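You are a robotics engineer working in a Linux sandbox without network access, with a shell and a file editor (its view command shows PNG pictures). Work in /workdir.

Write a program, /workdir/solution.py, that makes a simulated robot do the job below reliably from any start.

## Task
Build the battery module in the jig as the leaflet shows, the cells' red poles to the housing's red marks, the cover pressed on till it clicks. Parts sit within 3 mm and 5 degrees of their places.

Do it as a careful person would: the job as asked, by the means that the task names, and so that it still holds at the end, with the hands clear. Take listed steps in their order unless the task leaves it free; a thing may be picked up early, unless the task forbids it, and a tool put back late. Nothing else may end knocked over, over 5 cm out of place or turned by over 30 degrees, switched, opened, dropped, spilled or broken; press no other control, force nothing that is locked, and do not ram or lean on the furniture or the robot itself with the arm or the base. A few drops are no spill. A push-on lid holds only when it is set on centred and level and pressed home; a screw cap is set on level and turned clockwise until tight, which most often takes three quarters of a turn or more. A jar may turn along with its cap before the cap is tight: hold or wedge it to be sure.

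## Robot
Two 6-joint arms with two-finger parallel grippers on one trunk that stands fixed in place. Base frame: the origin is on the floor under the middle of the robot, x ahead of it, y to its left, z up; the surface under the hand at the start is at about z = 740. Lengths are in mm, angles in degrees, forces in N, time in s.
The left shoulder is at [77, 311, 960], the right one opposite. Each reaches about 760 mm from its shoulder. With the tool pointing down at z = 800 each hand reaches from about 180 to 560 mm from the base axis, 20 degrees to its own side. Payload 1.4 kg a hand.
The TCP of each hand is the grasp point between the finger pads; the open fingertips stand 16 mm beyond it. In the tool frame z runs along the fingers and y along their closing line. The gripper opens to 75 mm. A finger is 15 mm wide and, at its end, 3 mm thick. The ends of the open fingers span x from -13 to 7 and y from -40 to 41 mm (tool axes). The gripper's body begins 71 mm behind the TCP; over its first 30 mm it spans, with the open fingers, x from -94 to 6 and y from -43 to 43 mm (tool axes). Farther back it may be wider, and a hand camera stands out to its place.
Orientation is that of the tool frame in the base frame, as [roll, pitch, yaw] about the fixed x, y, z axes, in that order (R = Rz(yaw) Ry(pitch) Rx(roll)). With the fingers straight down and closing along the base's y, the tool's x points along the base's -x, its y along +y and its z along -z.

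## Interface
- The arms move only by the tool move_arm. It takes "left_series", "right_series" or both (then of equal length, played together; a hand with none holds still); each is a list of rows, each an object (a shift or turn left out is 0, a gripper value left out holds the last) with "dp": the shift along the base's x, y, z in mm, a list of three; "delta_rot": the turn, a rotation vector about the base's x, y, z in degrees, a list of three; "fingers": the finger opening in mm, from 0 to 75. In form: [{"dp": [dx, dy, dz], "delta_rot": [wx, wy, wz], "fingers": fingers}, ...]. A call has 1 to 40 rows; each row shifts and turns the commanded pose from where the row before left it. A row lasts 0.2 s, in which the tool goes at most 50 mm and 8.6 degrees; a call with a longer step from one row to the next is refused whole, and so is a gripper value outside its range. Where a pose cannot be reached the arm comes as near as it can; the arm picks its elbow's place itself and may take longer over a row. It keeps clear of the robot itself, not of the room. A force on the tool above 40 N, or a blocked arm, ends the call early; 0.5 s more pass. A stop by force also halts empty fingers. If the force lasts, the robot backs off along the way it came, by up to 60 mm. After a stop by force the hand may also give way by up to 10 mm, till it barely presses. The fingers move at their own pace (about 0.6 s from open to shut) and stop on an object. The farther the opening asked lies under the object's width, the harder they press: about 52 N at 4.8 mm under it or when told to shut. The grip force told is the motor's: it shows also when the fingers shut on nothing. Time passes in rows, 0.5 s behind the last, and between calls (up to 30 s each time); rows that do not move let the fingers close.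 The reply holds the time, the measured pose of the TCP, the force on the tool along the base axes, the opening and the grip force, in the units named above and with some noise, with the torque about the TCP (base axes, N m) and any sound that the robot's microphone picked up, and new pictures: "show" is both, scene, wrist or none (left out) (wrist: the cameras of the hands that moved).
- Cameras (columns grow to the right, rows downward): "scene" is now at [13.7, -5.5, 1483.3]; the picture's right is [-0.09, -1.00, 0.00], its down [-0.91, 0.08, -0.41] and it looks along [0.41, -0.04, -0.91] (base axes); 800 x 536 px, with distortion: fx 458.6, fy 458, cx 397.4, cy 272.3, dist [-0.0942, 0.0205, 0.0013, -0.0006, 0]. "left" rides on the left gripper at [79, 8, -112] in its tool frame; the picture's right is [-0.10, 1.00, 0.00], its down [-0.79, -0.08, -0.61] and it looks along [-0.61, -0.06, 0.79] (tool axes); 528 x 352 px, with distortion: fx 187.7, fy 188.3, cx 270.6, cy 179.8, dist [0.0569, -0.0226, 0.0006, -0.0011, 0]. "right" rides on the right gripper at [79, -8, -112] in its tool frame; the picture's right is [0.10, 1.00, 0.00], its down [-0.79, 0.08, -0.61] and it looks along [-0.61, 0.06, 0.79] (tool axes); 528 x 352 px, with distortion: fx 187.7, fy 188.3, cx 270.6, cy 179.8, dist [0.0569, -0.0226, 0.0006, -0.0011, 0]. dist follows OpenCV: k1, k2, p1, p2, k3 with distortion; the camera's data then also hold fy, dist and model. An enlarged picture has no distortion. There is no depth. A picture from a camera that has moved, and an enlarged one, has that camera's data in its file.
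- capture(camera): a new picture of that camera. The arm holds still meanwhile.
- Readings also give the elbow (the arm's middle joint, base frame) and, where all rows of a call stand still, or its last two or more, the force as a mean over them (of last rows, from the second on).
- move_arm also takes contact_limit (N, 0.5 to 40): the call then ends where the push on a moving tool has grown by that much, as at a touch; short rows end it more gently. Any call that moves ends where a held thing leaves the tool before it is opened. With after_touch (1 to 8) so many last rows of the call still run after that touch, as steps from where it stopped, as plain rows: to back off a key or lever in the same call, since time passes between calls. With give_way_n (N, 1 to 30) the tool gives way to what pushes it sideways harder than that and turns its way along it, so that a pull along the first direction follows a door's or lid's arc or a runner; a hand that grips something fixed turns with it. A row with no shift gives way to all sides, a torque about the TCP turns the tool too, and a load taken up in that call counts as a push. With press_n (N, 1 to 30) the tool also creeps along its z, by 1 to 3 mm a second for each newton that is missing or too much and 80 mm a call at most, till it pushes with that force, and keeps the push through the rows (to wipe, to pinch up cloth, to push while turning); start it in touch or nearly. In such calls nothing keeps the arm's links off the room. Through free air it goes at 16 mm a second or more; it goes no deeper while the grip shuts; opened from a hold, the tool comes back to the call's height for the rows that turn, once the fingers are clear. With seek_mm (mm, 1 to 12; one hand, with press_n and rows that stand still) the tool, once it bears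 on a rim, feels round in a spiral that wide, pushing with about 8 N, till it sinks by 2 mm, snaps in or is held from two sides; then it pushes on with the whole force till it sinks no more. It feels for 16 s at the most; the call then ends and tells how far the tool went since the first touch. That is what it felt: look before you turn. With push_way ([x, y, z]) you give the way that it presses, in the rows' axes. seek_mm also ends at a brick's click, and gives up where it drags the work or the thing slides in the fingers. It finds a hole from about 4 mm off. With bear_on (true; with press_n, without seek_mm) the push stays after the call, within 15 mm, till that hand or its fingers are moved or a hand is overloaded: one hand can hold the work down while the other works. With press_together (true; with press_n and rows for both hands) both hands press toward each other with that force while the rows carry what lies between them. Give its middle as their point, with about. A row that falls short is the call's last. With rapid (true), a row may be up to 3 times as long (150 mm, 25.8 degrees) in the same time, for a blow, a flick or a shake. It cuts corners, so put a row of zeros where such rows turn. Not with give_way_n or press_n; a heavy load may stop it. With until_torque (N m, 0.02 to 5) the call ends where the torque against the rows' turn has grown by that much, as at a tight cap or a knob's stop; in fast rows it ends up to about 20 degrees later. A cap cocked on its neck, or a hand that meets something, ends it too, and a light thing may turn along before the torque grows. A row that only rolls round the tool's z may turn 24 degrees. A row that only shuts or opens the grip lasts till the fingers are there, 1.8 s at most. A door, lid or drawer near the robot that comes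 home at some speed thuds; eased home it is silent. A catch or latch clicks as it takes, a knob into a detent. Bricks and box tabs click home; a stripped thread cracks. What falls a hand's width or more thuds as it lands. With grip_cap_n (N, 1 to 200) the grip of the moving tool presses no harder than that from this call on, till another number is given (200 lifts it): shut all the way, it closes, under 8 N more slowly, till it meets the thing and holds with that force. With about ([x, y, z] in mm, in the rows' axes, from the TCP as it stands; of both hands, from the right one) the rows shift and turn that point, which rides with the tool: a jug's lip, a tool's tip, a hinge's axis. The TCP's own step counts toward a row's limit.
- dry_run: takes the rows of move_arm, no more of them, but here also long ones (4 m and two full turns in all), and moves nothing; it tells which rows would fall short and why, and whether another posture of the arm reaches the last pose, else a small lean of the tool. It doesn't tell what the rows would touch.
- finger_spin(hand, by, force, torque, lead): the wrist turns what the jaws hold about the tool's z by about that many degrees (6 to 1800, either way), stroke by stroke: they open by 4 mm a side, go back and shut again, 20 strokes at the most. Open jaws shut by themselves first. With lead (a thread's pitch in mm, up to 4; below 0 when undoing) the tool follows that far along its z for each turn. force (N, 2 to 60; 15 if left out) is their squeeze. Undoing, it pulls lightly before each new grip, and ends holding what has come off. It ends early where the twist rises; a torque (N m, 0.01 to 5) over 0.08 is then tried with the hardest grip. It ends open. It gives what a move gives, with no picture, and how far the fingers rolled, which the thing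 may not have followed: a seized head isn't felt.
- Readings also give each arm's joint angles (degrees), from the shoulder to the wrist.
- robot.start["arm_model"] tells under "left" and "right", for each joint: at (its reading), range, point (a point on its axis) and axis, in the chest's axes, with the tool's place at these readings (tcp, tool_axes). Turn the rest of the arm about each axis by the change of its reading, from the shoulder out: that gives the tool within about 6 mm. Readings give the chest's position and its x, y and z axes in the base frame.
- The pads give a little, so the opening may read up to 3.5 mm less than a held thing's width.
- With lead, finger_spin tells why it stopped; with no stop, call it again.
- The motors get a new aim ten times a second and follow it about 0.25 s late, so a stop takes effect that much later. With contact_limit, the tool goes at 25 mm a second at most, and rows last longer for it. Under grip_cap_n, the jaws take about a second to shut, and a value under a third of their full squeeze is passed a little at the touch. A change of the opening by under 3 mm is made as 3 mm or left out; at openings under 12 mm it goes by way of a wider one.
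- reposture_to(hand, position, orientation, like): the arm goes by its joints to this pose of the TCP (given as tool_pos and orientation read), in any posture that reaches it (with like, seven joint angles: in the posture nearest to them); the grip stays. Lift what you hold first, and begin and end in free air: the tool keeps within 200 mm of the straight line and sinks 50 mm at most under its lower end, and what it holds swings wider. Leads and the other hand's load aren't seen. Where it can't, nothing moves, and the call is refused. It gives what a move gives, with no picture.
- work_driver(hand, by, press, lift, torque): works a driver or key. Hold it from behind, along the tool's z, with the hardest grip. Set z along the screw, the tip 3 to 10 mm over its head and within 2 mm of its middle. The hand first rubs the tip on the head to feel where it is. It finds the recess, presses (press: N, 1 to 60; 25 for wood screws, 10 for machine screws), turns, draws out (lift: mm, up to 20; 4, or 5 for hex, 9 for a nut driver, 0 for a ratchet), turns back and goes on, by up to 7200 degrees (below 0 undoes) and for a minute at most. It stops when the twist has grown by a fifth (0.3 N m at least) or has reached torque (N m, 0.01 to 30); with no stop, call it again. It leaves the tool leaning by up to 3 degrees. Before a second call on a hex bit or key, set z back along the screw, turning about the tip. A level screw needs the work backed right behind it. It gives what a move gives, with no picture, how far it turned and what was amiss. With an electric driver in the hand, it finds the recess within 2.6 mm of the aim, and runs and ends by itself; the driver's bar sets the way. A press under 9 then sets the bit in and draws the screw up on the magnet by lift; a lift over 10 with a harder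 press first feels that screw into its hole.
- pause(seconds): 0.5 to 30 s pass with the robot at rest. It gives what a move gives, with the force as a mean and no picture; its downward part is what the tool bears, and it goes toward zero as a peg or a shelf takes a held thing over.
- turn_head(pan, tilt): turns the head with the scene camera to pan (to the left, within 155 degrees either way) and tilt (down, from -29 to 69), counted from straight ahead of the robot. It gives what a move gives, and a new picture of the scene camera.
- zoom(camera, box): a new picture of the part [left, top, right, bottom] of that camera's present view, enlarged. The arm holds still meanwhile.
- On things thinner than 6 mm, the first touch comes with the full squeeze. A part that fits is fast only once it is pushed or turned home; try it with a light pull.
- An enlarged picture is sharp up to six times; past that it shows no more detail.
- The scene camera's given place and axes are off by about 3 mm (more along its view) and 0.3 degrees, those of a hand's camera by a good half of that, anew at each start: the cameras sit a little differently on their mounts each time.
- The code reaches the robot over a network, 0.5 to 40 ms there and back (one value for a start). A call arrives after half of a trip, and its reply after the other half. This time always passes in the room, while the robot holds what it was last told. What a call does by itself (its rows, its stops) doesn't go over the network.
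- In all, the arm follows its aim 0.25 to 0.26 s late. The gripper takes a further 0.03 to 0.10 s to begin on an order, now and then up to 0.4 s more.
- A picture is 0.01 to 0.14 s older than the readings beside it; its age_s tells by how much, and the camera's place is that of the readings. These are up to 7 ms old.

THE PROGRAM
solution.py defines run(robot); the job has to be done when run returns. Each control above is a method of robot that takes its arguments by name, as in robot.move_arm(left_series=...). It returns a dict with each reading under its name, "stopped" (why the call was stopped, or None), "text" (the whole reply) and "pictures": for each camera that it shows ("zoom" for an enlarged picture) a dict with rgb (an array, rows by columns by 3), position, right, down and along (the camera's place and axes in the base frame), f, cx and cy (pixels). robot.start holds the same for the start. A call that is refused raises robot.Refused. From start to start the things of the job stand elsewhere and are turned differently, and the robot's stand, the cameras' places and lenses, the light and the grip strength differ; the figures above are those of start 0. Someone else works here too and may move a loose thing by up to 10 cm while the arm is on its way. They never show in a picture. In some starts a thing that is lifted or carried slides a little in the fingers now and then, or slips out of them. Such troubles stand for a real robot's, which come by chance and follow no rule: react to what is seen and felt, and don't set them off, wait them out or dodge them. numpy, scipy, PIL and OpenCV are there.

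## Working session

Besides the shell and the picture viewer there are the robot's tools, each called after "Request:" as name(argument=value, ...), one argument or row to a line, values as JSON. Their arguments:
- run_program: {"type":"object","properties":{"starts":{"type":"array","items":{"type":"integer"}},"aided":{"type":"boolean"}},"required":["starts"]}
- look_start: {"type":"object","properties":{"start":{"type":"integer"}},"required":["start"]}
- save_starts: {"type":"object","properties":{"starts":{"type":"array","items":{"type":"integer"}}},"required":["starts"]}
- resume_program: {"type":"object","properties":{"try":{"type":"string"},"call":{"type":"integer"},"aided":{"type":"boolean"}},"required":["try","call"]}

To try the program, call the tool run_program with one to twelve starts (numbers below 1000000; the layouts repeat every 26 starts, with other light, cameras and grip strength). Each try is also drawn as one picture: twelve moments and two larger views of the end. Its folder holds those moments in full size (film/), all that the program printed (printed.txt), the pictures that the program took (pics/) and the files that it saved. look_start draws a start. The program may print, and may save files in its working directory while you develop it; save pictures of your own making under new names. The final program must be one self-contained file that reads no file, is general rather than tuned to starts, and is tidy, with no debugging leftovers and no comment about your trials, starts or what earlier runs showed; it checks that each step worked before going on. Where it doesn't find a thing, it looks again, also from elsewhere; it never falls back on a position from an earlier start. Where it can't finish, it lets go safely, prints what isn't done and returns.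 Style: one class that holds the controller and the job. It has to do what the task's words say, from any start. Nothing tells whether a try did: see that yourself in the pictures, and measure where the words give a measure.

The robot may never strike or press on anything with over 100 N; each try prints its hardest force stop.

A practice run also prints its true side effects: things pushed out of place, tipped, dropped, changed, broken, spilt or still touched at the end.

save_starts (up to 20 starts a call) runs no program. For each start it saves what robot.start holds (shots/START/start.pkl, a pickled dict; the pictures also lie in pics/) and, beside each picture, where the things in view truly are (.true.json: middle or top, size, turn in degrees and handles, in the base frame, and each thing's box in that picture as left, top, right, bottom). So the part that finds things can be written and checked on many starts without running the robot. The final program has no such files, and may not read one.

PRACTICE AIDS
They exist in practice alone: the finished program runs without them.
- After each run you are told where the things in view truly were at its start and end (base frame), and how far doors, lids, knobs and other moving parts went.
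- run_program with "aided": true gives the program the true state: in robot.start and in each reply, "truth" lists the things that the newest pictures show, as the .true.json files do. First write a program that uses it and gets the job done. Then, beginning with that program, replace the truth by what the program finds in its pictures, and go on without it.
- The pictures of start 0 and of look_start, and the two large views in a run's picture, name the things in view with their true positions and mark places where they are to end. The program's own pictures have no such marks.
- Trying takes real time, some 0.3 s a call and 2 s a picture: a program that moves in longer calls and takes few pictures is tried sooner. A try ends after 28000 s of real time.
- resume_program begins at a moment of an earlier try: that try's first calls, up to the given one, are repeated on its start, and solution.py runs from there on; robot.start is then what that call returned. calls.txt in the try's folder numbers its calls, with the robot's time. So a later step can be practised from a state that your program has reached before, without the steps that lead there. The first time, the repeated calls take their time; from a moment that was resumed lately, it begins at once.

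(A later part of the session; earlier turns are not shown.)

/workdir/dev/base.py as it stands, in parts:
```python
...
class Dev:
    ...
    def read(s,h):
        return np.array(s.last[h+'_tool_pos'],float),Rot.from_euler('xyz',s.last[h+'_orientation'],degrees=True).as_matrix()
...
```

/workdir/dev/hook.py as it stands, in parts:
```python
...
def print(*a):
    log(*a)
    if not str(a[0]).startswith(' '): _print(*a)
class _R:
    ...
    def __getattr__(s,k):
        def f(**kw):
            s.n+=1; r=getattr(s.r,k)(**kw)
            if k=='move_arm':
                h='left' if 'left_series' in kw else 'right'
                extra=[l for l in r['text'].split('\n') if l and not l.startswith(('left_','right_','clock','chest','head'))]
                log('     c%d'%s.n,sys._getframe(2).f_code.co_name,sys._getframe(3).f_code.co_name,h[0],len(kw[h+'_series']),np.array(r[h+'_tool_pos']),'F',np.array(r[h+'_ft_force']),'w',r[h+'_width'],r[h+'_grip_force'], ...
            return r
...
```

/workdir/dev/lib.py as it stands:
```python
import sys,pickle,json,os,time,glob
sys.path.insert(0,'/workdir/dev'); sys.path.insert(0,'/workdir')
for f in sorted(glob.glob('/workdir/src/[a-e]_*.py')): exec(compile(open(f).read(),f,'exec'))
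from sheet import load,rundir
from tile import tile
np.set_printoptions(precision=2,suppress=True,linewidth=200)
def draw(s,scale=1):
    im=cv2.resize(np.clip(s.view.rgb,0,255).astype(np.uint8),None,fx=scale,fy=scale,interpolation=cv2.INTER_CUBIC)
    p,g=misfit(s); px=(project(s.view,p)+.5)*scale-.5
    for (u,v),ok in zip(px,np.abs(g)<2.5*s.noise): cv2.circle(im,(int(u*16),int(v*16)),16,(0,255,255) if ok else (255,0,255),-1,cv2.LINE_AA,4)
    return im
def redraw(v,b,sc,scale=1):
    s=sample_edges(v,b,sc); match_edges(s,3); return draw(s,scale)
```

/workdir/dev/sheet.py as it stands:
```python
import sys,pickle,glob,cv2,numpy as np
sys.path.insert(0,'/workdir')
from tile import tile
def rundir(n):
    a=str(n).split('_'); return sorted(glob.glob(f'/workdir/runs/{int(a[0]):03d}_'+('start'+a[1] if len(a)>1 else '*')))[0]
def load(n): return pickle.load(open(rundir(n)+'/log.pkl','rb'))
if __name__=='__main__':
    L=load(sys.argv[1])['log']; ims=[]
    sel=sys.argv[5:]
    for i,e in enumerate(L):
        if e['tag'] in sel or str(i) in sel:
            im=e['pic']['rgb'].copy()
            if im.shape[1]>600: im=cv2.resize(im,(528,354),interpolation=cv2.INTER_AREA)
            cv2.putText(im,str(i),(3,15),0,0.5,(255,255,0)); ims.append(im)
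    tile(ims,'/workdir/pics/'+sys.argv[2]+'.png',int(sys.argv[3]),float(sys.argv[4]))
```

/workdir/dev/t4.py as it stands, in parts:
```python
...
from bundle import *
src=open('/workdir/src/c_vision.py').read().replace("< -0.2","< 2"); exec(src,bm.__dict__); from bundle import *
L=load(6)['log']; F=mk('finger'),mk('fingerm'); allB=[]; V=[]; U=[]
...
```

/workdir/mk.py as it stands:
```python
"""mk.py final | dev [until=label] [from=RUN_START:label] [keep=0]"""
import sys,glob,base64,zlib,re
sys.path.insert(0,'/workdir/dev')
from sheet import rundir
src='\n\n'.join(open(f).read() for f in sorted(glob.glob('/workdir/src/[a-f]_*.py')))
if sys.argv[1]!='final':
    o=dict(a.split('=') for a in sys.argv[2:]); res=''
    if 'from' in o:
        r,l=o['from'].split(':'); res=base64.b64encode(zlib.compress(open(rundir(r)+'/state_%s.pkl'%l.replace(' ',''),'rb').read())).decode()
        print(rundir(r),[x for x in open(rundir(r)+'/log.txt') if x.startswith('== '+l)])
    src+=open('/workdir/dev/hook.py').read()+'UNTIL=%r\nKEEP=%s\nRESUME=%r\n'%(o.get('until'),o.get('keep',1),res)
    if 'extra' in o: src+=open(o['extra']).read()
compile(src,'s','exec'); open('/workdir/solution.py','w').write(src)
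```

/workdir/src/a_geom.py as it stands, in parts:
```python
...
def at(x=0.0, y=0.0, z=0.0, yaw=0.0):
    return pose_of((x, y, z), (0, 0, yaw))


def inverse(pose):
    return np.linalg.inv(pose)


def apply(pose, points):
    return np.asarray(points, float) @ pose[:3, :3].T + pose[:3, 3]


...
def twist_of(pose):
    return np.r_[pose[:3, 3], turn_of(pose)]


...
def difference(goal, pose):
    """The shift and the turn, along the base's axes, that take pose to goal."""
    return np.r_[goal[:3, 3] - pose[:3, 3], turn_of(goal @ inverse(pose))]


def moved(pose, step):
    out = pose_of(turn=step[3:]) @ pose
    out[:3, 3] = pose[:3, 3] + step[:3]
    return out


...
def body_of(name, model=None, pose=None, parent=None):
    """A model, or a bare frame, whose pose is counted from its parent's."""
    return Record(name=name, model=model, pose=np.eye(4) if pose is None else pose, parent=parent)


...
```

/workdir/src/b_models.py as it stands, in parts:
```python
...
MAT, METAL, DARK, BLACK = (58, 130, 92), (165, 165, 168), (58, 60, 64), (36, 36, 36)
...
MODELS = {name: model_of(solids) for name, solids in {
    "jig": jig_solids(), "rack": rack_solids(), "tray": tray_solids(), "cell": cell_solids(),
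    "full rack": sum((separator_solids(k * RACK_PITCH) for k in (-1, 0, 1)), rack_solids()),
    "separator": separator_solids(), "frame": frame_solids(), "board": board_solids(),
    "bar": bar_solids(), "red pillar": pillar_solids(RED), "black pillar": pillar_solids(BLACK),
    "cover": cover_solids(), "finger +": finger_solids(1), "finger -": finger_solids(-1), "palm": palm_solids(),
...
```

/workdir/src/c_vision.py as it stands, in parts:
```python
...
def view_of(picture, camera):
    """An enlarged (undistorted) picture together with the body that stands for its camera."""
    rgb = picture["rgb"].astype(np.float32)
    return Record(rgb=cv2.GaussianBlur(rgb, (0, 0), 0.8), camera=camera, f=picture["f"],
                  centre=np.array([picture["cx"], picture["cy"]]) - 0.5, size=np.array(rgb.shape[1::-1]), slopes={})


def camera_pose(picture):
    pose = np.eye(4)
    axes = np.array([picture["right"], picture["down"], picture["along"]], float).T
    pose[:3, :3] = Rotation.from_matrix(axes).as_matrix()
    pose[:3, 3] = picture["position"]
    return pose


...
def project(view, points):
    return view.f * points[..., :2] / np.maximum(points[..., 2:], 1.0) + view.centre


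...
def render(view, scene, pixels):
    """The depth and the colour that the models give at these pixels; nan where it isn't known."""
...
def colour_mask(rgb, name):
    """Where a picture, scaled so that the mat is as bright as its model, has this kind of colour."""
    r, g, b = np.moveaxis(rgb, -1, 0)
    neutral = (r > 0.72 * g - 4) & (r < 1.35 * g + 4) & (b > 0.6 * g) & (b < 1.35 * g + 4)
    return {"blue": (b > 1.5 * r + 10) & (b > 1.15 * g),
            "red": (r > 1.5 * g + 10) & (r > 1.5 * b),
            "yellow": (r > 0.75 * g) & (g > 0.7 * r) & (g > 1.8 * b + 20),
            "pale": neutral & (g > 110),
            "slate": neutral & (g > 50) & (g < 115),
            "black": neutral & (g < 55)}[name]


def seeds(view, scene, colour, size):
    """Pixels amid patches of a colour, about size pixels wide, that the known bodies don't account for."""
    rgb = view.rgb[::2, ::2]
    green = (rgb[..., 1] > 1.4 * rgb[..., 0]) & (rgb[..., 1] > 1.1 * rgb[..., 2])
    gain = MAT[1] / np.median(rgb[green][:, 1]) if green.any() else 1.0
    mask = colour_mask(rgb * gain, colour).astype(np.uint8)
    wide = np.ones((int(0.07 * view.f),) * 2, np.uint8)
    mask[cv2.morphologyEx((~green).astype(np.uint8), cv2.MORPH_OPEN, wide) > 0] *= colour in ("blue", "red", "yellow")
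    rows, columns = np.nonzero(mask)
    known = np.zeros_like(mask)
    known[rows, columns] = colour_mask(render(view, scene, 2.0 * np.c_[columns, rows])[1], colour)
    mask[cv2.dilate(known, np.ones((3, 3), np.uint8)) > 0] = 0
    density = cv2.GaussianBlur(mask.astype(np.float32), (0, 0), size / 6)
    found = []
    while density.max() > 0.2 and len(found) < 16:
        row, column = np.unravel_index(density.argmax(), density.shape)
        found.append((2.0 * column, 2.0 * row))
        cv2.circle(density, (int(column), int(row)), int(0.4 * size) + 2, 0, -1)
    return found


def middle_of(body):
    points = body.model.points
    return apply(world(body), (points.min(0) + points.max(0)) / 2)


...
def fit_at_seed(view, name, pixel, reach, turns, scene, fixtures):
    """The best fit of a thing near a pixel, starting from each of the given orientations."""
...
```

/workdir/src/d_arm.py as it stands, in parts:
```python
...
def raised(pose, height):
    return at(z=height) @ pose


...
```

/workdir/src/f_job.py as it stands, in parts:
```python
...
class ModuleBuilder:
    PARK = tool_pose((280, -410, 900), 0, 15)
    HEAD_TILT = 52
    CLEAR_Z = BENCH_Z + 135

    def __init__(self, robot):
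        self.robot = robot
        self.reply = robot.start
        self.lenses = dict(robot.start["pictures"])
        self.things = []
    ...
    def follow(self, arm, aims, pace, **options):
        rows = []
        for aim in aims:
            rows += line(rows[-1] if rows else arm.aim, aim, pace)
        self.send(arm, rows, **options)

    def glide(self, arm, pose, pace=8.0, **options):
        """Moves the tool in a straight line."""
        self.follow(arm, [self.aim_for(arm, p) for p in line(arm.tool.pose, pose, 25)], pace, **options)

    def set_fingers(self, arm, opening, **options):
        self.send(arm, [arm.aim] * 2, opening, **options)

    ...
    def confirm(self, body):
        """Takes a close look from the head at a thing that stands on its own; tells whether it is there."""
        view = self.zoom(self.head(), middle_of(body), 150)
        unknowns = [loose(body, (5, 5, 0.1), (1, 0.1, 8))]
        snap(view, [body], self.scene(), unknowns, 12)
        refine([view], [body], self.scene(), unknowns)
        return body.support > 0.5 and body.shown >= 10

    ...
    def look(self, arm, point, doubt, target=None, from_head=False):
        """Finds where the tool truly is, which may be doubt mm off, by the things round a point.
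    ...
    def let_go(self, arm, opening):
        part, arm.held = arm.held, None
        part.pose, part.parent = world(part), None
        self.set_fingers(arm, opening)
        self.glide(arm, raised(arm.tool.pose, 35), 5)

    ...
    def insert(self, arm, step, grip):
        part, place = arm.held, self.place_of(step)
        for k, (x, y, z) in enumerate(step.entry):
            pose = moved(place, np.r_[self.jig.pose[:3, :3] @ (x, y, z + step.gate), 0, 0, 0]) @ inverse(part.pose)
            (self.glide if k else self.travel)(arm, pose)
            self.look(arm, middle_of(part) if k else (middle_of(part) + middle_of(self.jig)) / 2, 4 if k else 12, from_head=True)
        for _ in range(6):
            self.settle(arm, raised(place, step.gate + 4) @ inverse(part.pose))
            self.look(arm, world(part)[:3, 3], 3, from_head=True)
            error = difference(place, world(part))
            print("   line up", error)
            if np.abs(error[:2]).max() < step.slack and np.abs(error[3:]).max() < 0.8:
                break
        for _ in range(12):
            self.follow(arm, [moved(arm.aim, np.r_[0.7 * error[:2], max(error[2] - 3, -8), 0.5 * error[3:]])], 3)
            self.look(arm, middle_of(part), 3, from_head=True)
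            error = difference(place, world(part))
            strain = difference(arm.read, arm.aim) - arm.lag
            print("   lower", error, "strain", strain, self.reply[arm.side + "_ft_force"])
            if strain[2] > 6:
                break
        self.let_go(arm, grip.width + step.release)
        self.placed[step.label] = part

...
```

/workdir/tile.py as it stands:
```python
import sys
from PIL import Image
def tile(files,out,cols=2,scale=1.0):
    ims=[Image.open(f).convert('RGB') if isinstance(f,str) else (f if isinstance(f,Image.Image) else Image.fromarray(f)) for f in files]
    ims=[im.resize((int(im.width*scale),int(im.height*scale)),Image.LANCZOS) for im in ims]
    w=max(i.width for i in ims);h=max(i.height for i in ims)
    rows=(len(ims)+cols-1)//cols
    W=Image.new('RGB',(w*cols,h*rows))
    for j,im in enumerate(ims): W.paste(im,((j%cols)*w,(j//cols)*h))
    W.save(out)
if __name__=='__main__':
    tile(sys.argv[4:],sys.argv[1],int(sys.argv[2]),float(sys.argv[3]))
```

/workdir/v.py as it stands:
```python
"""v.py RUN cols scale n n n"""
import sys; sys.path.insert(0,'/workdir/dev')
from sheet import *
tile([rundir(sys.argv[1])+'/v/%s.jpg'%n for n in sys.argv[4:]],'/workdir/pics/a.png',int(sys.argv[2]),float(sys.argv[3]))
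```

```bash
cd /workdir && cut -c1-260 runs/010_start0/log.txt
```

```text
     c1 follow travel l 8 [277.1 410.4 899.2] F [3.5 2.2 0.6] w 75.0 0.1  left joints allow a turn about the tool's z of: [90.0, -150.0]
     c2 follow travel r 8 [ 275.5 -410.9  899.7] F [ 3.5 -3.1  0.3] w 75.0 0.0  right joints allow a turn about the tool's z of: [160.0, -90.0]
      #1 calibrate fing*:0.88/76 fing*:1.00/72 | left[-2.2 -1.1 -1.1  0.1 -0.1  0. ]
      #2 calibrate fing*:0.88/72 fing*:0.89/74 | righ[ 0.7  0.9 -1.1 -0.  -0.1 -0. ]
      #3 confirm jig:0.89/528 | jig[ 0.3 -0.1 -0.1 -0.1 -0.1 -0. ]
      #4 confirm cell:0.91/151 | cell[ 0.1  0.1 -0.   0.2 -0.2  0.1]
      #5 confirm cell:0.86/163 | cell[ 0.2  0.3 -0.   0.3 -0.1 -0.2]
      #6 confirm cell:0.87/141 | cell[ 0.1  0.1 -0.   0.  -0.1  0.4]
      #7 confirm cell:0.90/146 | cell[ 0.1 -0.  -0.   0.  -0.2 -0. ]
      #8 confirm tray:0.32/63 | tray[-1.3  1.6  0.   0.5  0.   0.6]
      #9 confirm tray:0.26/128 | tray[ 6.7 -0.2  0.   0.1  0.  -0. ]
      #10 confirm tray:0.58/236 | tray[ 0.6  0.1  0.  -0.1 -0.1  0. ]
      #11 confirm full:0.51/440 | full[ 0.5  0.1 -0.  -0.2 -0.1 -0. ]
      #12 confirm cove:0.90/714 | cove[ 0.  -0.2  0.  -0.1  0.1 -0.1]
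      #13 confirm fram:0.90/219 | fram[ 0.2  0.1  0.  -0.  -0.1  0.1]
      #14 confirm red :1.00/41 | red [ 0.1 -0.  -0.  -0.2 -0.   3.5]
      #15 confirm bar:0.84/104 | bar[ 0.1 -0.1 -0.  -0.4 -0.   0.4]
      #16 confirm bar:0.92/103 | bar[ 0.2 -0.1 -0.  -0.2 -0.  -0.4]
      #17 confirm bar:0.80/91 | bar[ 0.   0.  -0.  -0.2 -0.  -1.2]
      #18 confirm boar:1.00/184 | boar[ 0.1  0.1  0.  -0.1 -0.  -0.1]
   jig [516.5 -51.3 748.   -0.1  -0.2  -0. ]
   cell [520.4 276.8 740.    0.2  -0.2 -25.6]
   cell [372.4  61.6 740.    0.3  -0.3  21.3]
   cell [396.5 200.8 740.    0.1  -0.1 -26.6]
   cell [462.1 119.  740.   -0.   -0.2 -19.4]
   tray [ 506.5 -296.2  748.    -0.1   -0.1   -0.1]
   full rack [621.2 183.3 748.2   0.1  -0.    0.1]
   separator [621.3 138.3 748.1   0.1  -0.    0.1]
   separator [621.2 183.3 748.2   0.1  -0.    0.1]
   separator [621.2 228.3 748.3   0.1  -0.    0.1]
   cover [ 694.6 -407.8  740.1   -0.2    0.    15.5]
   frame [ 632.2 -197.2  740.    -0.1   -0.1   -2.3]
   red pillar [ 530.2 -331.2  748.2   -0.2   -0.     9.2]
   bar [ 480.4 -296.2  748.    -0.1    0.6  179.7]
   bar [ 483.  -362.3  748.1   -0.     0.4  176.5]
   bar [ 491.6 -238.   747.9   -0.2   -0.    -0.4]
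   board [ 530.6 -246.3  755.    -0.1   -0.     0. ]
     c24 do_step build r 1 [ 276.6 -410.5  899.8] F [-0.2 -0.2  0.1] w 75.0 0.0  right joints allow a turn about the tool's z of: [160.0, -90.0]
== cell 1 call 24 t 52
     c25 follow travel r 23 [374.7  50.8 871.1] F [-1.3  0.1  3.1] w 75.0 0.1  right joints allow a turn about the tool's z of: [190.0, -50.0]
      #19 look cell:0.88/97 cell:0.94/64 cell:0.92/90 | tool[ 1.6  0.3 -1.1  1.3 -1.5  1.6] cell[-0.6 -0.3 -0.   0.   0.3  0.6]
     c27 follow settle r 9 [374.4  51.7 847.3] F [ 0.2 -1.   1.9] w 75.0 0.1  right joints allow a turn about the tool's z of: [190.0, -50.0]
      #20 look cell:0.79/140 cell:0.77/64 | tool[ 1.   0.  -0.2 -0.3 -0.3 -0.2] cell[ 0.4 -0.7  0.1 -1.1 -0.6 -0.9]
     c29 follow pick r 8 [370.6  54.8 810.4] F [ 1.1 -0.6  2.5] w 75.0 0.0  right joints allow a turn about the tool's z of: [190.0, -50.0]
      #21 look cell:0.67/125 cell:0.90/49 | tool[ 0.6 -0.6  0.   0.1  0.1 -0.2] cell[-0.1 -0.6  0.1 -1.  -0.2  0.4]
     c31 set_fingers pick r 2 [370.8  55.3 810.5] F [5.9 1.5 5.1] w 53.7 52.3  right joints allow a turn about the tool's z of: [190.0, -50.0]
     c32 follow glide r 6 [369.7  54.1 828.8] F [-0.9  0.4 -6. ] w 53.7 52.5  right joints allow a turn about the tool's z of: [190.0, -50.0]
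      #22 look cell:0.84/57 cell*:0.79/124 | tool[-1.   0.6 -1.2 -0.8  0.3  0.3] cell[-1.1  0.1  0.8 -0.1 -1.5 -0.3]
     c34 follow travel r 15 [434.9 -23.4 874.8] F [ 2.4  0.5 -0.4] w 53.7 52.1  right joints allow a turn about the tool's z of: [180.0, -60.0]
      #23 look jig:0.82/489 cell*:0.65/137 | tool[-0.4 -0.2  2.   1.3 -0.5  0.6] cell[ 0.4 -0.  -0.1 -0.4  1.2 -0.7]
     c37 follow glide r 11 [513.5 -25.2 874.1] F [-10.1  -3.6  -2.8] w 53.7 51.8  right joints allow a turn about the tool's z of: [180.0, -60.0]
      #24 look jig:0.93/439 cell*:0.69/176 | tool[-0.9 -0.6  0.4  1.  -0.3  0.1] cell[-0.2  0.  -0.   0.2 -0.6  0.6]
     c40 follow settle r 8 [511.8 -23.1 864.2] F [ 0.3 -0.4  1.6] w 53.7 51.8  right joints allow a turn about the tool's z of: [180.0, -60.0]
      #25 look jig:0.88/706 cell*:0.81/118 | tool[ 1.5 -1.7  0.4 -0.5  0.  -0.1] cell[ 0.  -0.5 -1.5  1.3 -0.1  0.8]
   line up [  0.8   9.4 -44.1   1.4   0.4   1.9]
     c43 follow settle r 8 [512.4 -15.8 863.4] F [-2.5 -1.7  0.3] w 53.7 51.5  right joints allow a turn about the tool's z of: [180.0, -60.0]
      #26 look jig:0.88/702 cell*:0.77/130 | tool[-0.3  0.4 -0.4  0.1 -0.2 -0. ] cell[ 0.1 -0.  -0.2 -0.  -0.1 -0. ]
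   line up [  0.6   0.6 -43.3   0.2   0.1  -0.2]
     c46 follow insert r 3 [513.2 -14.3 855.2] F [ 0.1 -0.5  1.1] w 53.7 51.8  right joints allow a turn about the tool's z of: [180.0, -60.0]
      #27 look jig:0.92/520 cell*:0.72/143 | tool[-0.  -1.1  0.4 -0.   0.  -0. ] cell[-0.2  0.5  1.5 -1.2 -0.3 -0.8]
   lower [  0.5  -0.7 -34.4  -0.   -0.4  -1.5] strain [ 0.2  0.9 -0.4 -0.3  0.   0.1] [0.1, -0.5, 1.1]
     c49 follow insert r 3 [512.9 -15.  844.4] F [ 4.8  1.7 -0.8] w 53.7 52.4  right joints allow a turn about the tool's z of: [180.0, -60.0]
      #28 look jig:0.91/609 cell*:0.71/130 | tool[ 0.4  1.  -1.5  0.1  0.2  0.1] cell[ 0.7 -0.2 -0.5  0.2  0.5  0.2]
   lower [  0.8  -0.5 -22.1   0.2  -0.6  -0.8] strain [-0.5  0.7 -3.2 -0.   0.2  0.3] [4.8, 1.7, -0.8]
     c52 follow insert r 3 [513.2 -15.5 835.4] F [ 6.5  2.  -1.4] w 53.7 51.9  right joints allow a turn about the tool's z of: [180.0, -60.0]
      #29 look jig:0.90/591 cell*:0.79/117 | tool[ 0.   0.4 -0.4  0.   0.1  0.1] cell[ 0.1 -0.1 -0.   0.2  0.1  0.2]
   lower [  0.5  -0.5 -12.8   0.2  -0.4  -0.3] strain [-0.7  0.5 -4.2  0.   0.3  0.3] [6.5, 2.0, -1.4]
     c55 follow insert r 3 [513.1 -15.9 829.2] F [ 3.7  0.6 -0.3] w 53.7 52.4  right joints allow a turn about the tool's z of: [180.0, -60.0]
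      #30 look jig:0.86/601 cell*:0.63/111 | tool[-0.3  0.5 -0.7  0.2  0.9 -0.1] cell[ 0.   0.2 -0.  -0.5 -0.1 -0.5]
   lower [ 2.2 -0.6 -6.  -0.1 -1.4 -0.8] strain [-1.1  0.4 -2.4 -0.1  0.5  0.4] [3.7, 0.6, -0.3]
     c58 follow insert r 3 [512.7 -15.5 821.9] F [8.2 2.3 2.8] w 53.7 51.9  right joints allow a turn about the tool's z of: [180.0, -60.0]
      #31 look jig:0.84/591 cell*:0.60/101 | tool[ 0.6 -0.5  1.5  0.5 -0.9  0.1] cell[ 0.1 -0.1  0.  -0.5  0.2 -0.8]
   lower [ 0.4 -1.2 -0.3 -0.4 -0.1 -1.3] strain [-3.1  1.3 -1.7  0.2  0.9  0.2] [8.2, 2.3, 2.8]
     c61 follow insert r 2 [512.1 -15.4 821. ] F [8.1 0.  7.1] w 53.7 52.3  right joints allow a turn about the tool's z of: [180.0, -60.0]
      #32 look jig:0.87/598 cell*:0.68/106 | tool[ 0.4 -1.1  1.2  0.2 -0.2 -0.1] cell[ 0.3 -0.1 -0.3  0.7  0.2  0.8]
   lower [ 0.4 -0.4 -0.8 -0.8  0.1  0.2] strain [-4.   2.2  0.7  0.8  1.   0.5] [8.1, 0.0, 7.1]
     c64 follow insert r 2 [512.  -15.1 820.1] F [-7.4 -4.7  6.9] w 53.7 52.2  right joints allow a turn about the tool's z of: [180.0, -60.0]
      #33 look jig:0.87/600 cell*:0.64/105 | tool[ 0.1 -0.2  0.9  0.  -0.1 -0.1] cell[-0.  -0.2  0.1  0.1 -0.1 -0.1]
   lower [ 0.2 -0.5 -0.8 -0.8  0.2  0.2] strain [-4.4  2.8  3.7  1.1  1.   0.5] [-7.4, -4.7, 6.9]
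     c67 follow insert r 2 [512.1 -14.8 819.4] F [-10.6  -7.3  10.2] w 53.7 51.9  right joints allow a turn about the tool's z of: [180.0, -60.0]
      #34 look jig:0.87/582 cell*:0.63/104 | tool[ 0.2 -0.1  1.2  0.3 -0.1 -0.2] cell[ 0.5  0.3 -0.6  0.1  0.4  0.5]
   lower [ 0.1 -0.2 -1.5 -0.6 -0.1  0.8] strain [-4.4  3.5  6.7  1.3  1.1  0.4] [-10.6, -7.3, 10.2]
     c70 set_fingers let_go r 2 [516.7 -12.3 814. ] F [-2.6 -1.2  2.1] w 63.6 0.1  right joints allow a turn about the tool's z of: [180.0, -60.0]
     c71 follow glide r 8 [518.2 -11.  843.5] F [ 1.7 -0.8 -2.4] w 63.6 0.1  right joints allow a turn about the tool's z of: [180.0, -60.0]
     c72 follow travel r 23 [ 284.4 -403.8  901. ] F [ 4.  -2.8  0.4] w 74.6 0.1  right joints allow a turn about the tool's z of: [150.0, -100.0]
real 111.98425245285034
```

```bash
cd /workdir && python v.py 10 2 0.95 19 21 22 23 25 33 10 11
```

```text
(no output)
```

View /workdir/pics/a.png

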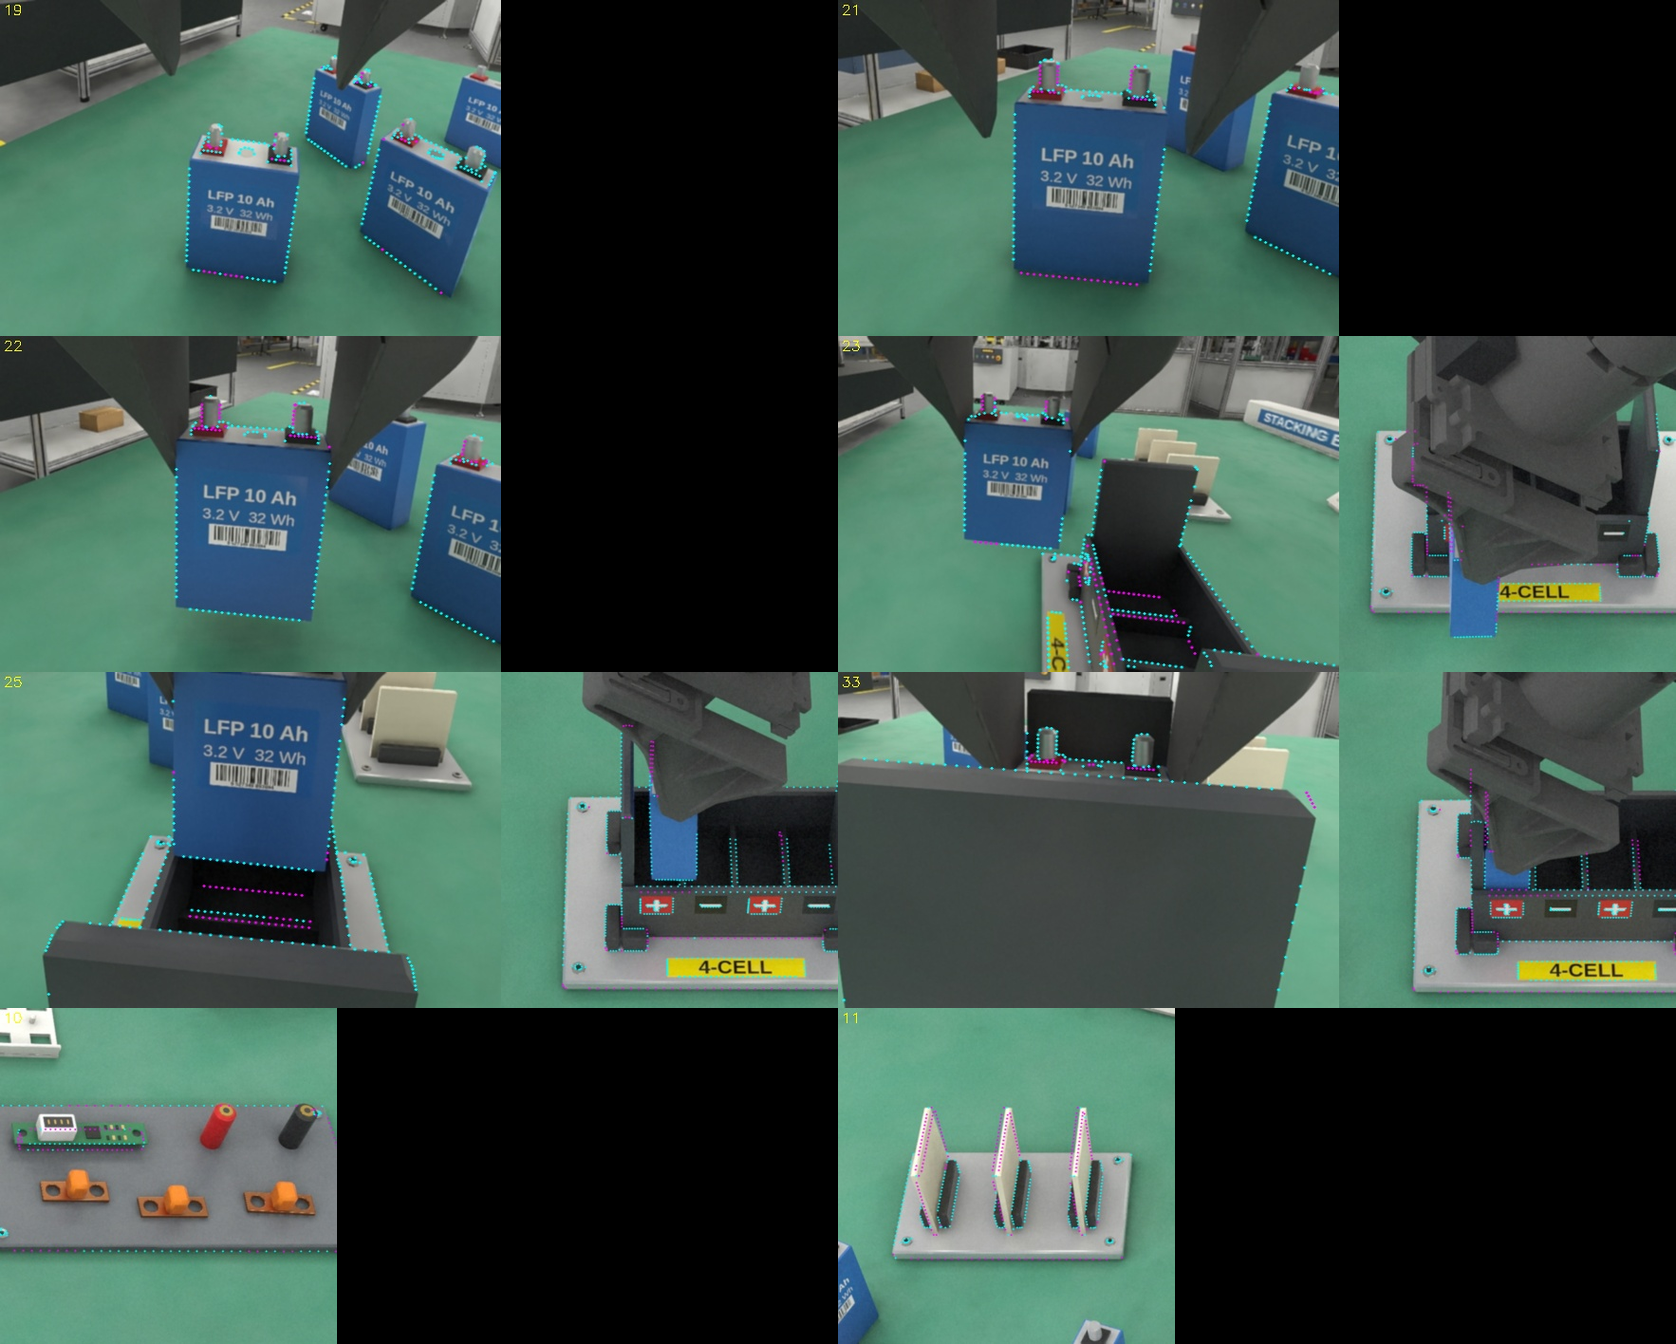

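```bash
cd /workdir && ls runs/010_start0/pics | head -16; cat runs/010_start0/pics/004_zoom.json; cat >> dev/lib.py <<'E'
def pic(run,n):
    f=glob.glob(rundir(run)+'/pics/%03d_*.png'%n)[0]; j=json.load(open(f[:-3]+'json')); j=j.get('camera',j) if isinstance(j.get('camera'),dict) else j
    return dict(j,rgb=cv2.imread(f)[...,::-1])
def hview(run,n):
    p=pic(run,n); return view_of(p,body_of('scene',None,camera_pose(p)))
class _U(pickle.Unpickler):
    def persistent_load(s,k): return MODELS[k]
def fit(run,n):
    vs,b,sc,u=_U(open(rundir(run)+'/v/%d.pkl'%n,'rb')).load()
    for v in vs: v.rgb=cv2.imdecode(v.rgb,1).astype(np.float32)
    return vs,b,sc,u
def state(run,l): return _U(open(rundir(run)+'/state_%s.pkl'%l,'rb')).load()
E
cd dev; python - <<'E'
from lib import *
v=hview(10,5); T=state(10,'cell1')['things']
px=project(v,apply(inverse(v.camera.pose),(530,-381,762))).astype(int); print(px, v.rgb[px[1],px[0]-12:px[0]+12:2].round(), np.median(v.rgb.reshape(-1,3),0))
print(seeds(v,T,'black',18*v.f/900))
for n in (4,5):
  v=hview(10,n)
  for p in seeds(v,T[:5],'slate',180*v.f/900):
    b=fit_at_seed(v,'tray',p,80,[at(yaw=y) for y in range(0,360,15)],T[:5],T[:1]); print(p,twist_of(b.pose),b.score,b.support)
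E
```

```text
000_left.json
000_left.png
000_right.json
000_right.png
000_scene.json
000_scene.png
003_scene.json
003_scene.png
004_zoom.json
004_zoom.png
005_zoom.json
005_zoom.png
006_zoom.json
006_zoom.png
007_zoom.json
007_zoom.png
{"position": [173.4, 418.9, 988.1], "right": [0.1001, 0.9947, 0.0261], "down": [0.6128, -0.0822, 0.7859], "along": [0.7838, -0.0627, -0.6178], "f": 388.8, "cx": 263.3, "cy": 190.5, "age_s": 0.03}[269 232] [[ 32.  51.  40.]
 [ 37.  37.  31.]
 [ 57.  51.  41.]
 [ 56.  51.  40.]
 [ 43.  41.  34.]
 [ 30.  38.  31.]
 [ 68. 109.  87.]
 [ 70. 128.  98.]
 [ 69. 128.  97.]
 [ 68. 128.  97.]
 [ 66. 128.  97.]
 [ 65. 127.  97.]] [ 63.57 119.64  90.44]
[(np.float64(150.0), np.float64(158.0)), (np.float64(142.0), np.float64(166.0)), (np.float64(134.0), np.float64(176.0)), (np.float64(146.0), np.float64(176.0)), (np.float64(366.0), np.float64(166.0)), (np.float64(152.0), np.float64(148.0)), (np.float64(124.0), np.float64(180.0)), (np.float64(154.0), np.float64(168.0)), (np.float64(484.0), np.float64(240.0)), (np.float64(140.0), np.float64(156.0)), (np.float64(154.0), np.float64(184.0)), (np.float64(114.0), np.float64(184.0)), (np.float64(364.0), np.float64(156.0)), (np.float64(376.0), np.float64(172.0)), (np.float64(246.0), np.float64(344.0)), (np.float64(132.0), np.float64(164.0))]
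(np.float64(298.0), np.float64(352.0)) [ 933.22 -442.82  748.01    0.      0.   -179.56] 0.44255508695329937 0.8095238095238095
```

```bash
cd /workdir/dev; python - <<'E'
from lib import *
v=hview(10,7); T=state(10,'cell1')['things']
px=project(v,apply(inverse(v.camera.pose),(530,-381,762))).astype(int); print(px, v.rgb[px[1],px[0]-12:px[0]+12:3].round().tolist(), np.median(v.rgb.reshape(-1,3),0))
S=seeds(v,T,'black',18*v.f/900); print(np.array(S).tolist())
for p in S: b=fit_at_seed(v,'black pillar',p,18,[at()],T,[T[0],T[5]]); print(twist_of(b.pose),b.score,b.support,b.shown)
for n in (6,7):
  v=hview(10,n)
  for p in seeds(v,T[:5],'slate',180*v.f/900):
    b=fit_at_seed(v,'tray',p,80,[at(yaw=y) for y in range(0,360,15)],T[:5],T[:1]); print(p,twist_of(b.pose),b.score,b.support)
E
```

```text
[550 242] [[79.0, 83.0, 86.0], [73.0, 75.0, 77.0], [26.0, 27.0, 27.0], [28.0, 28.0, 29.0], [26.0, 26.0, 28.0], [26.0, 26.0, 28.0], [27.0, 28.0, 26.0], [39.0, 42.0, 41.0]] [ 70.39 135.67 105.02]
[[798.0, 294.0], [754.0, 322.0], [758.0, 340.0], [798.0, 314.0], [746.0, 304.0], [798.0, 334.0], [714.0, 436.0], [714.0, 416.0], [796.0, 352.0], [782.0, 284.0], [712.0, 398.0], [774.0, 350.0], [764.0, 306.0], [772.0, 328.0], [738.0, 366.0], [734.0, 290.0]]
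[ 477.94 -592.1   740.      0.      0.      0.  ] 0.0 0.0 5
[ 434.62 -537.65  740.     -0.      0.     -2.31] 0.013968558112780253 0.26666666666666666 15
[ 427.55 -536.58  740.     -0.      0.      2.58] 0.02729669411977132 0.26666666666666666 15
[ 457.33 -583.39  740.      0.      0.      0.  ] 0.0 0.0 4
[ 478.72 -547.06  740.      0.      0.     -1.79] 0.016761859111926136 0.17647058823529413 17
[ 437.31 -574.94  740.      0.      0.      0.  ] 0.0 0.0 4
[ 338.19 -466.5   740.     -0.     -0.      5.33] 0.05143752694129944 0.3157894736842105 19
[ 365.2 -477.   740.    -0.    -0.     0. ] 0.012203804471276024 0.09090909090909091 11
[ 413.78 -558.24  740.      0.     -0.      3.79] 0.03173215900148663 0.2857142857142857 7
[ 494.32 -591.95  740.      0.     -0.     -1.83] 0.06586162192480904 0.6 5
[ 367.91 -479.71  740.     -0.01   -0.      0.02] 0.009406040494258588 0.07692307692307693 13
[ 401.33 -556.5   740.     -0.      0.      4.97] 0.01924929959433419 0.3333333333333333 9
[ 456.32 -538.29  740.      0.      0.      0.08] 0.02833331955803765 0.2222222222222222 9
[ 427.51 -536.54  740.     -0.      0.      2.13] 0.02714540163675944 0.26666666666666666 15
[ 408.56 -505.54  740.      0.     -0.     -1.56] 0.04380231178723849 0.3076923076923077 13
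[ 478.95 -546.92  740.     -0.     -0.      0.29] 0.019189127466895363 0.18181818181818182 11
(np.float64(0.0), np.float64(238.0)) [644.51 644.85 748.    -0.    -0.    90.13] 0.2631867392057622 0.7931034482758621
(np.float64(798.0), np.float64(0.0)) [ 867.09 -749.56  748.      0.     -0.    -90.23] 0.11214894661281863 0.9230769230769231
(np.float64(468.0), np.float64(276.0)) [ 506.04 -296.3   748.04   -0.05   -0.01   -0.1 ] 0.23049898090816678 0.6547619047619048
(np.float64(798.0), np.float64(364.0)) [ 395.39 -602.04  748.01    0.01    0.01  164.47] 0.0655795015085292 0.3939393939393939
```

```bash
cd /workdir && python - <<'E'
s=open('src/c_vision.py').read()
a=s.index("    gain = MAT[1] / np.median"); b=s.index("    density = ")
s=s[:a]+'''    if not green.any():
        return []
    mat = cv2.fillConvexPoly(np.zeros(green.shape, np.uint8), cv2.convexHull(np.argwhere(green)[:, ::-1]), 1)
    mask = colour_mask(rgb * MAT[1] / np.median(rgb[green][:, 1]), colour) & ~widened(mat == 0, 5)
    if colour in ("pale", "slate", "black"):
        mask &= ~widened(~widened(green, 0.07 * view.f), 0.07 * view.f)
    rows, columns = np.nonzero(mask)
    depth, expected = render(view, scene, 2.0 * np.c_[columns, rows])
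    known, hidden = np.zeros_like(mask), np.zeros_like(mask)
    known[rows, columns] = colour_mask(expected, colour)
    hidden[rows, columns] = np.isfinite(depth) & np.isnan(expected[:, 0])
    mask &= ~widened(known, 3) & ~widened(hidden, 21)
'''+s[b:]
s=s.replace('''def seeds(''','''def widened(mask, width):
    return cv2.dilate(mask.astype(np.uint8), np.ones((int(width) | 1,) * 2, np.uint8)) > 0


def seeds(''')
s=s.replace('''    green = (rgb[..., 1] > 1.4 * rgb[..., 0]) & (rgb[..., 1] > 1.1 * rgb[..., 2])
''','''    green = ~widened(~colour_mask(rgb, "green"), 3)
''').replace('''            "red": (r''','''            "green": (g > 1.3 * r + 10) & (g > 1.1 * b),
            "red": (r''')
open('src/c_vision.py','w').write(s)
s=open('src/f_job.py').read()
s=s.replace("(280, -410, 900), 0, 15)","(240, -470, 920), -10, 10)")
s=s.replace("body.support > 0.5 and","body.support > 0.4 and")
s=s.replace('''            if strain[2] > 6:
                break
        self.let_go(arm, grip.width + step.release)
''','''            if strain[2] > 4:
                break
        self.let_go(arm, grip.width + step.release)
        self.look(arm, middle_of(part), 4, part, from_head=True)
        print("   placed", difference(part.pose, place))
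''')
s=s.replace('''        self.set_fingers(arm, opening)
        self.glide(arm, raised(arm.tool.pose, 35), 5)''','''        self.follow(arm, [raised(moved(arm.read, -arm.lag), 1.5)], 5)
        self.set_fingers(arm, opening)
        self.follow(arm, [raised(arm.aim, 20)], 4)
        self.glide(arm, raised(arm.tool.pose, 20), fingers=60 if opening < 60 else 75)''')
open('src/f_job.py','w').write(s)
s=open('dev/hook.py').read()
s=s.replace("('left_','right_',","('left_','right_','left joints','right joints',")
open('dev/hook.py','w').write(s)
E
python mk.py dev "until=frame"
```

```text
(no output)
```

Request:
run_program(
  starts=[0],
)

```text
start 0: the program ran to its end; ended at 51 s after 38 calls; force stops 0; side effects: wm can3 is still touched; wm housing is still touched; picture: runs/011_start0/film.png
truly, at the start (base frame, mm): prismatic cell middle [519.0, 278.0, 783.0], turned -116.0 degrees; prismatic cell middle [395.0, 202.0, 783.0], turned -117.0 degrees; prismatic cell middle [371.0, 62.0, 783.0], turned -69.0 degrees; prismatic cell middle [461.0, 120.0, 783.0], turned -109.0 degrees; cell separator middle [620.0, 231.0, 777.0], turned -90.0 degrees; cell separator middle [620.0, 184.0, 777.0], turned -90.0 degrees; cell separator middle [620.0, 139.0, 777.0], turned -90.0 degrees; pole frame middle [630.0, -196.0, 746.0], turned -92.0 degrees; sense board middle [529.0, -245.0, 762.0], turned -90.0 degrees; bus bar middle [490.0, -237.0, 757.0], turned -91.0 degrees; bus bar middle [479.0, -295.0, 757.0], turned -90.0 degrees; bus bar middle [482.0, -361.0, 757.0], turned -93.0 degrees; red terminal pillar middle [529.0, -330.0, 764.0], turned -90.0 degrees; black terminal pillar middle [529.0, -380.0, 764.0], turned -90.0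 degrees; vented cover middle [693.0, -406.0, 777.0], turned -74.0 degrees
truly, at the end (base frame, mm): prismatic cell middle [519.0, 278.0, 783.0], turned -116.0 degrees; prismatic cell middle [395.0, 202.0, 783.0], turned -117.0 degrees; prismatic cell middle [371.0, 62.0, 783.0], turned -69.0 degrees; prismatic cell middle [607.0, -84.0, 941.0], turned 119.0 degrees; cell separator middle [620.0, 231.0, 777.0], turned -90.0 degrees; cell separator middle [620.0, 184.0, 777.0], turned -90.0 degrees; cell separator middle [620.0, 139.0, 777.0], turned -90.0 degrees; pole frame middle [630.0, -196.0, 746.0], turned -92.0 degrees; sense board middle [529.0, -245.0, 762.0], turned -90.0 degrees; bus bar middle [490.0, -237.0, 757.0], turned -91.0 degrees; bus bar middle [479.0, -295.0, 757.0], turned -90.0 degrees; bus bar middle [482.0, -361.0, 757.0], turned -93.0 degrees; red terminal pillar middle [529.0, -330.0, 764.0], turned -90.0 degrees; black terminal pillar middle [529.0, -380.0, 764.0], turned -90.0 degrees; vented cover middle [693.0, -406.0, 777.0], turned -74.0 degrees; four-cell housing middle [517.0, -50.0, 800.0], turned -90.0 degrees
ck(part, grip), step, grip)
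    ~~~~~~~~~~~^^^^^^^^^^^^^^^^^^^^^^^^^^^^^^^^^^^
  File "solution.py", line 1146, in insert
    self.look(arm, middle_of(part) if k else (middle_of(part) + middle_of(self.jig)) / 2, 4 if k else 12, from_head=True)
    ~~~~~~~~~^^^^^^^^^^^^^^^^^^^^^^^^^^^^^^^^^^^^^^^^^^^^^^^^^^^^^^^^^^^^^^^^^^^^^^^^^^^^^^^^^^^^^^^^^^^^^^^^^^^^^^^^^^^^
  File "solution.py", line 1015, in look
    snap(views[0], bodies, scene, unknowns, 1.6 * doubt * scale, np.array([-1, 0, 1]) * doubt / 4)
    ~~~~^^^^^^^^^^^^^^^^^^^^^^^^^^^^^^^^^^^^^^^^^^^^^^^^^^^^^^^^^^^^^^^^^^^^^^^^^^^^^^^^^^^^^^^^^^
  File "solution.py", line 504, in snap
    samples = sample_edges(view, bodies, scene)
  File "solution.py", line 368, in sample_edges
    local, along, edge = (np.concatenate(column) for column in zip(*found))
    ^^^^^^^^^^^^^^^^^^
ValueError: not enough values to unpack (expected 3, got 0)
```

```bash
cd /workdir && sed -n '/== cell 1/,$p' runs/011_start0/log.txt | cut -c1-220 | head -20; grep -c confirm runs/011_start0/log.txt; wc -l src/*
```

```text
== cell 1 call 23 t 45
     c24 follow travel r 28 [459.5 109.5 871.7] F [-0.2 -0.6  2.6] w 75.0 0.2 
      #18 look cell:0.93/81 cell:0.95/85 cell:0.96/99 full:0.58/84 sepa:0.70/43 | tool[ 2.6 -1.9 -2.   0.3 -1.4  2.2] cell[-0.1  0.7  0.   0.6 -0.1  0.5]
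     c26 follow settle r 9 [458.3 112.5 848.2] F [-1.  -1.1  1.5] w 75.0 0.1 
      #19 look cell:1.00/43 cell:0.86/101 cell:0.84/140 | tool[ 1.2 -1.5  0.5 -0.3  0.1 -0. ] cell[ 0.1 -1.2  0.5 -0.4  0.2 -0. ]
     c28 follow pick r 8 [455.6 115.2 811.4] F [-0.2 -0.6  3. ] w 75.0 0.1 
      #20 look cell:0.97/33 cell:0.95/43 cell:0.72/121 | tool[-0.1  0.1 -0.2  0.2 -0.3  0.2] cell[-0.2 -1.1  0.1 -1.5  0.2 -0.9]
     c30 set_fingers pick r 2 [456.2 116.  811.3] F [-5.6 -5.8  2.3] w 53.7 52.3 
     c31 follow glide r 6 [454.4 114.4 827.1] F [-1.2  0.  -6.2] w 53.7 52.5 
      #21 look cell:0.88/57 cell:0.82/83 cell*:0.69/118 | tool[-0.7 -0.9 -2.5 -0.2  0.2 -0. ] cell[-0.6 -0.1  0.3 -0.4 -0.5 -0.8]
     c33 follow travel r 40 [571.8 -82.5 923.1] F [-3.6 -4.   4.4] w 53.5 51.5 
     c34 follow travel r 10 [578.5 -83.2 915.1] F [ 1.7 -0.7 -1.3] w 53.5 51.8  right hand out of reach, approached as far as the arm can: row 5 (row 5: joint 6 at its end (1 is at the shoulder); short by 6.0 mm and 7.0 
      #22 look jig:0.73/129 cell*:0.46/78 | tool[-0.7 -1.5  3.6 -1.6 -0.9  0.9] cell[ 2.8  0.1  3.5  0.7 -0.9  0.8]
     c37 follow glide r 30 [578.1 -86.7 926.5] F [-6.6 -3.9 16.7] w 53.5 50.9  right hand out of reach, approached as far as the arm can: row 3 (row 3: joint 4 at its end (1 is at the shoulder); short by 4.0 mm and 7.0 d
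ck(part, grip), step, grip)
    ~~~~~~~~~~~^^^^^^^^^^^^^^^^^^^^^^^^^^^^^^^^^^^
  File "solution.py", line 1146, in insert
    self.look(arm, middle_of(part) if k else (middle_of(part) + middle_of(self.jig)) / 2, 4 if k else 12, from_head=True)
    ~~~~~~~~~^^^^^^^^^^^^^^^^^^^^^^^^^^^^^^^^^^^^^^^^^^^^^^^^^^^^^^^^^^^^^^^^^^^^^^^^^^^^^^^^^^^^^^^^^^^^^^^^^^^^^^^^^^^^
  File "solution.py", line 1015, in look
15
  148 src/a_geom.py
  122 src/b_models.py
  343 src/c_vision.py
  137 src/d_arm.py
   62 src/e_plan.py
  373 src/f_job.py
 1185 total
```

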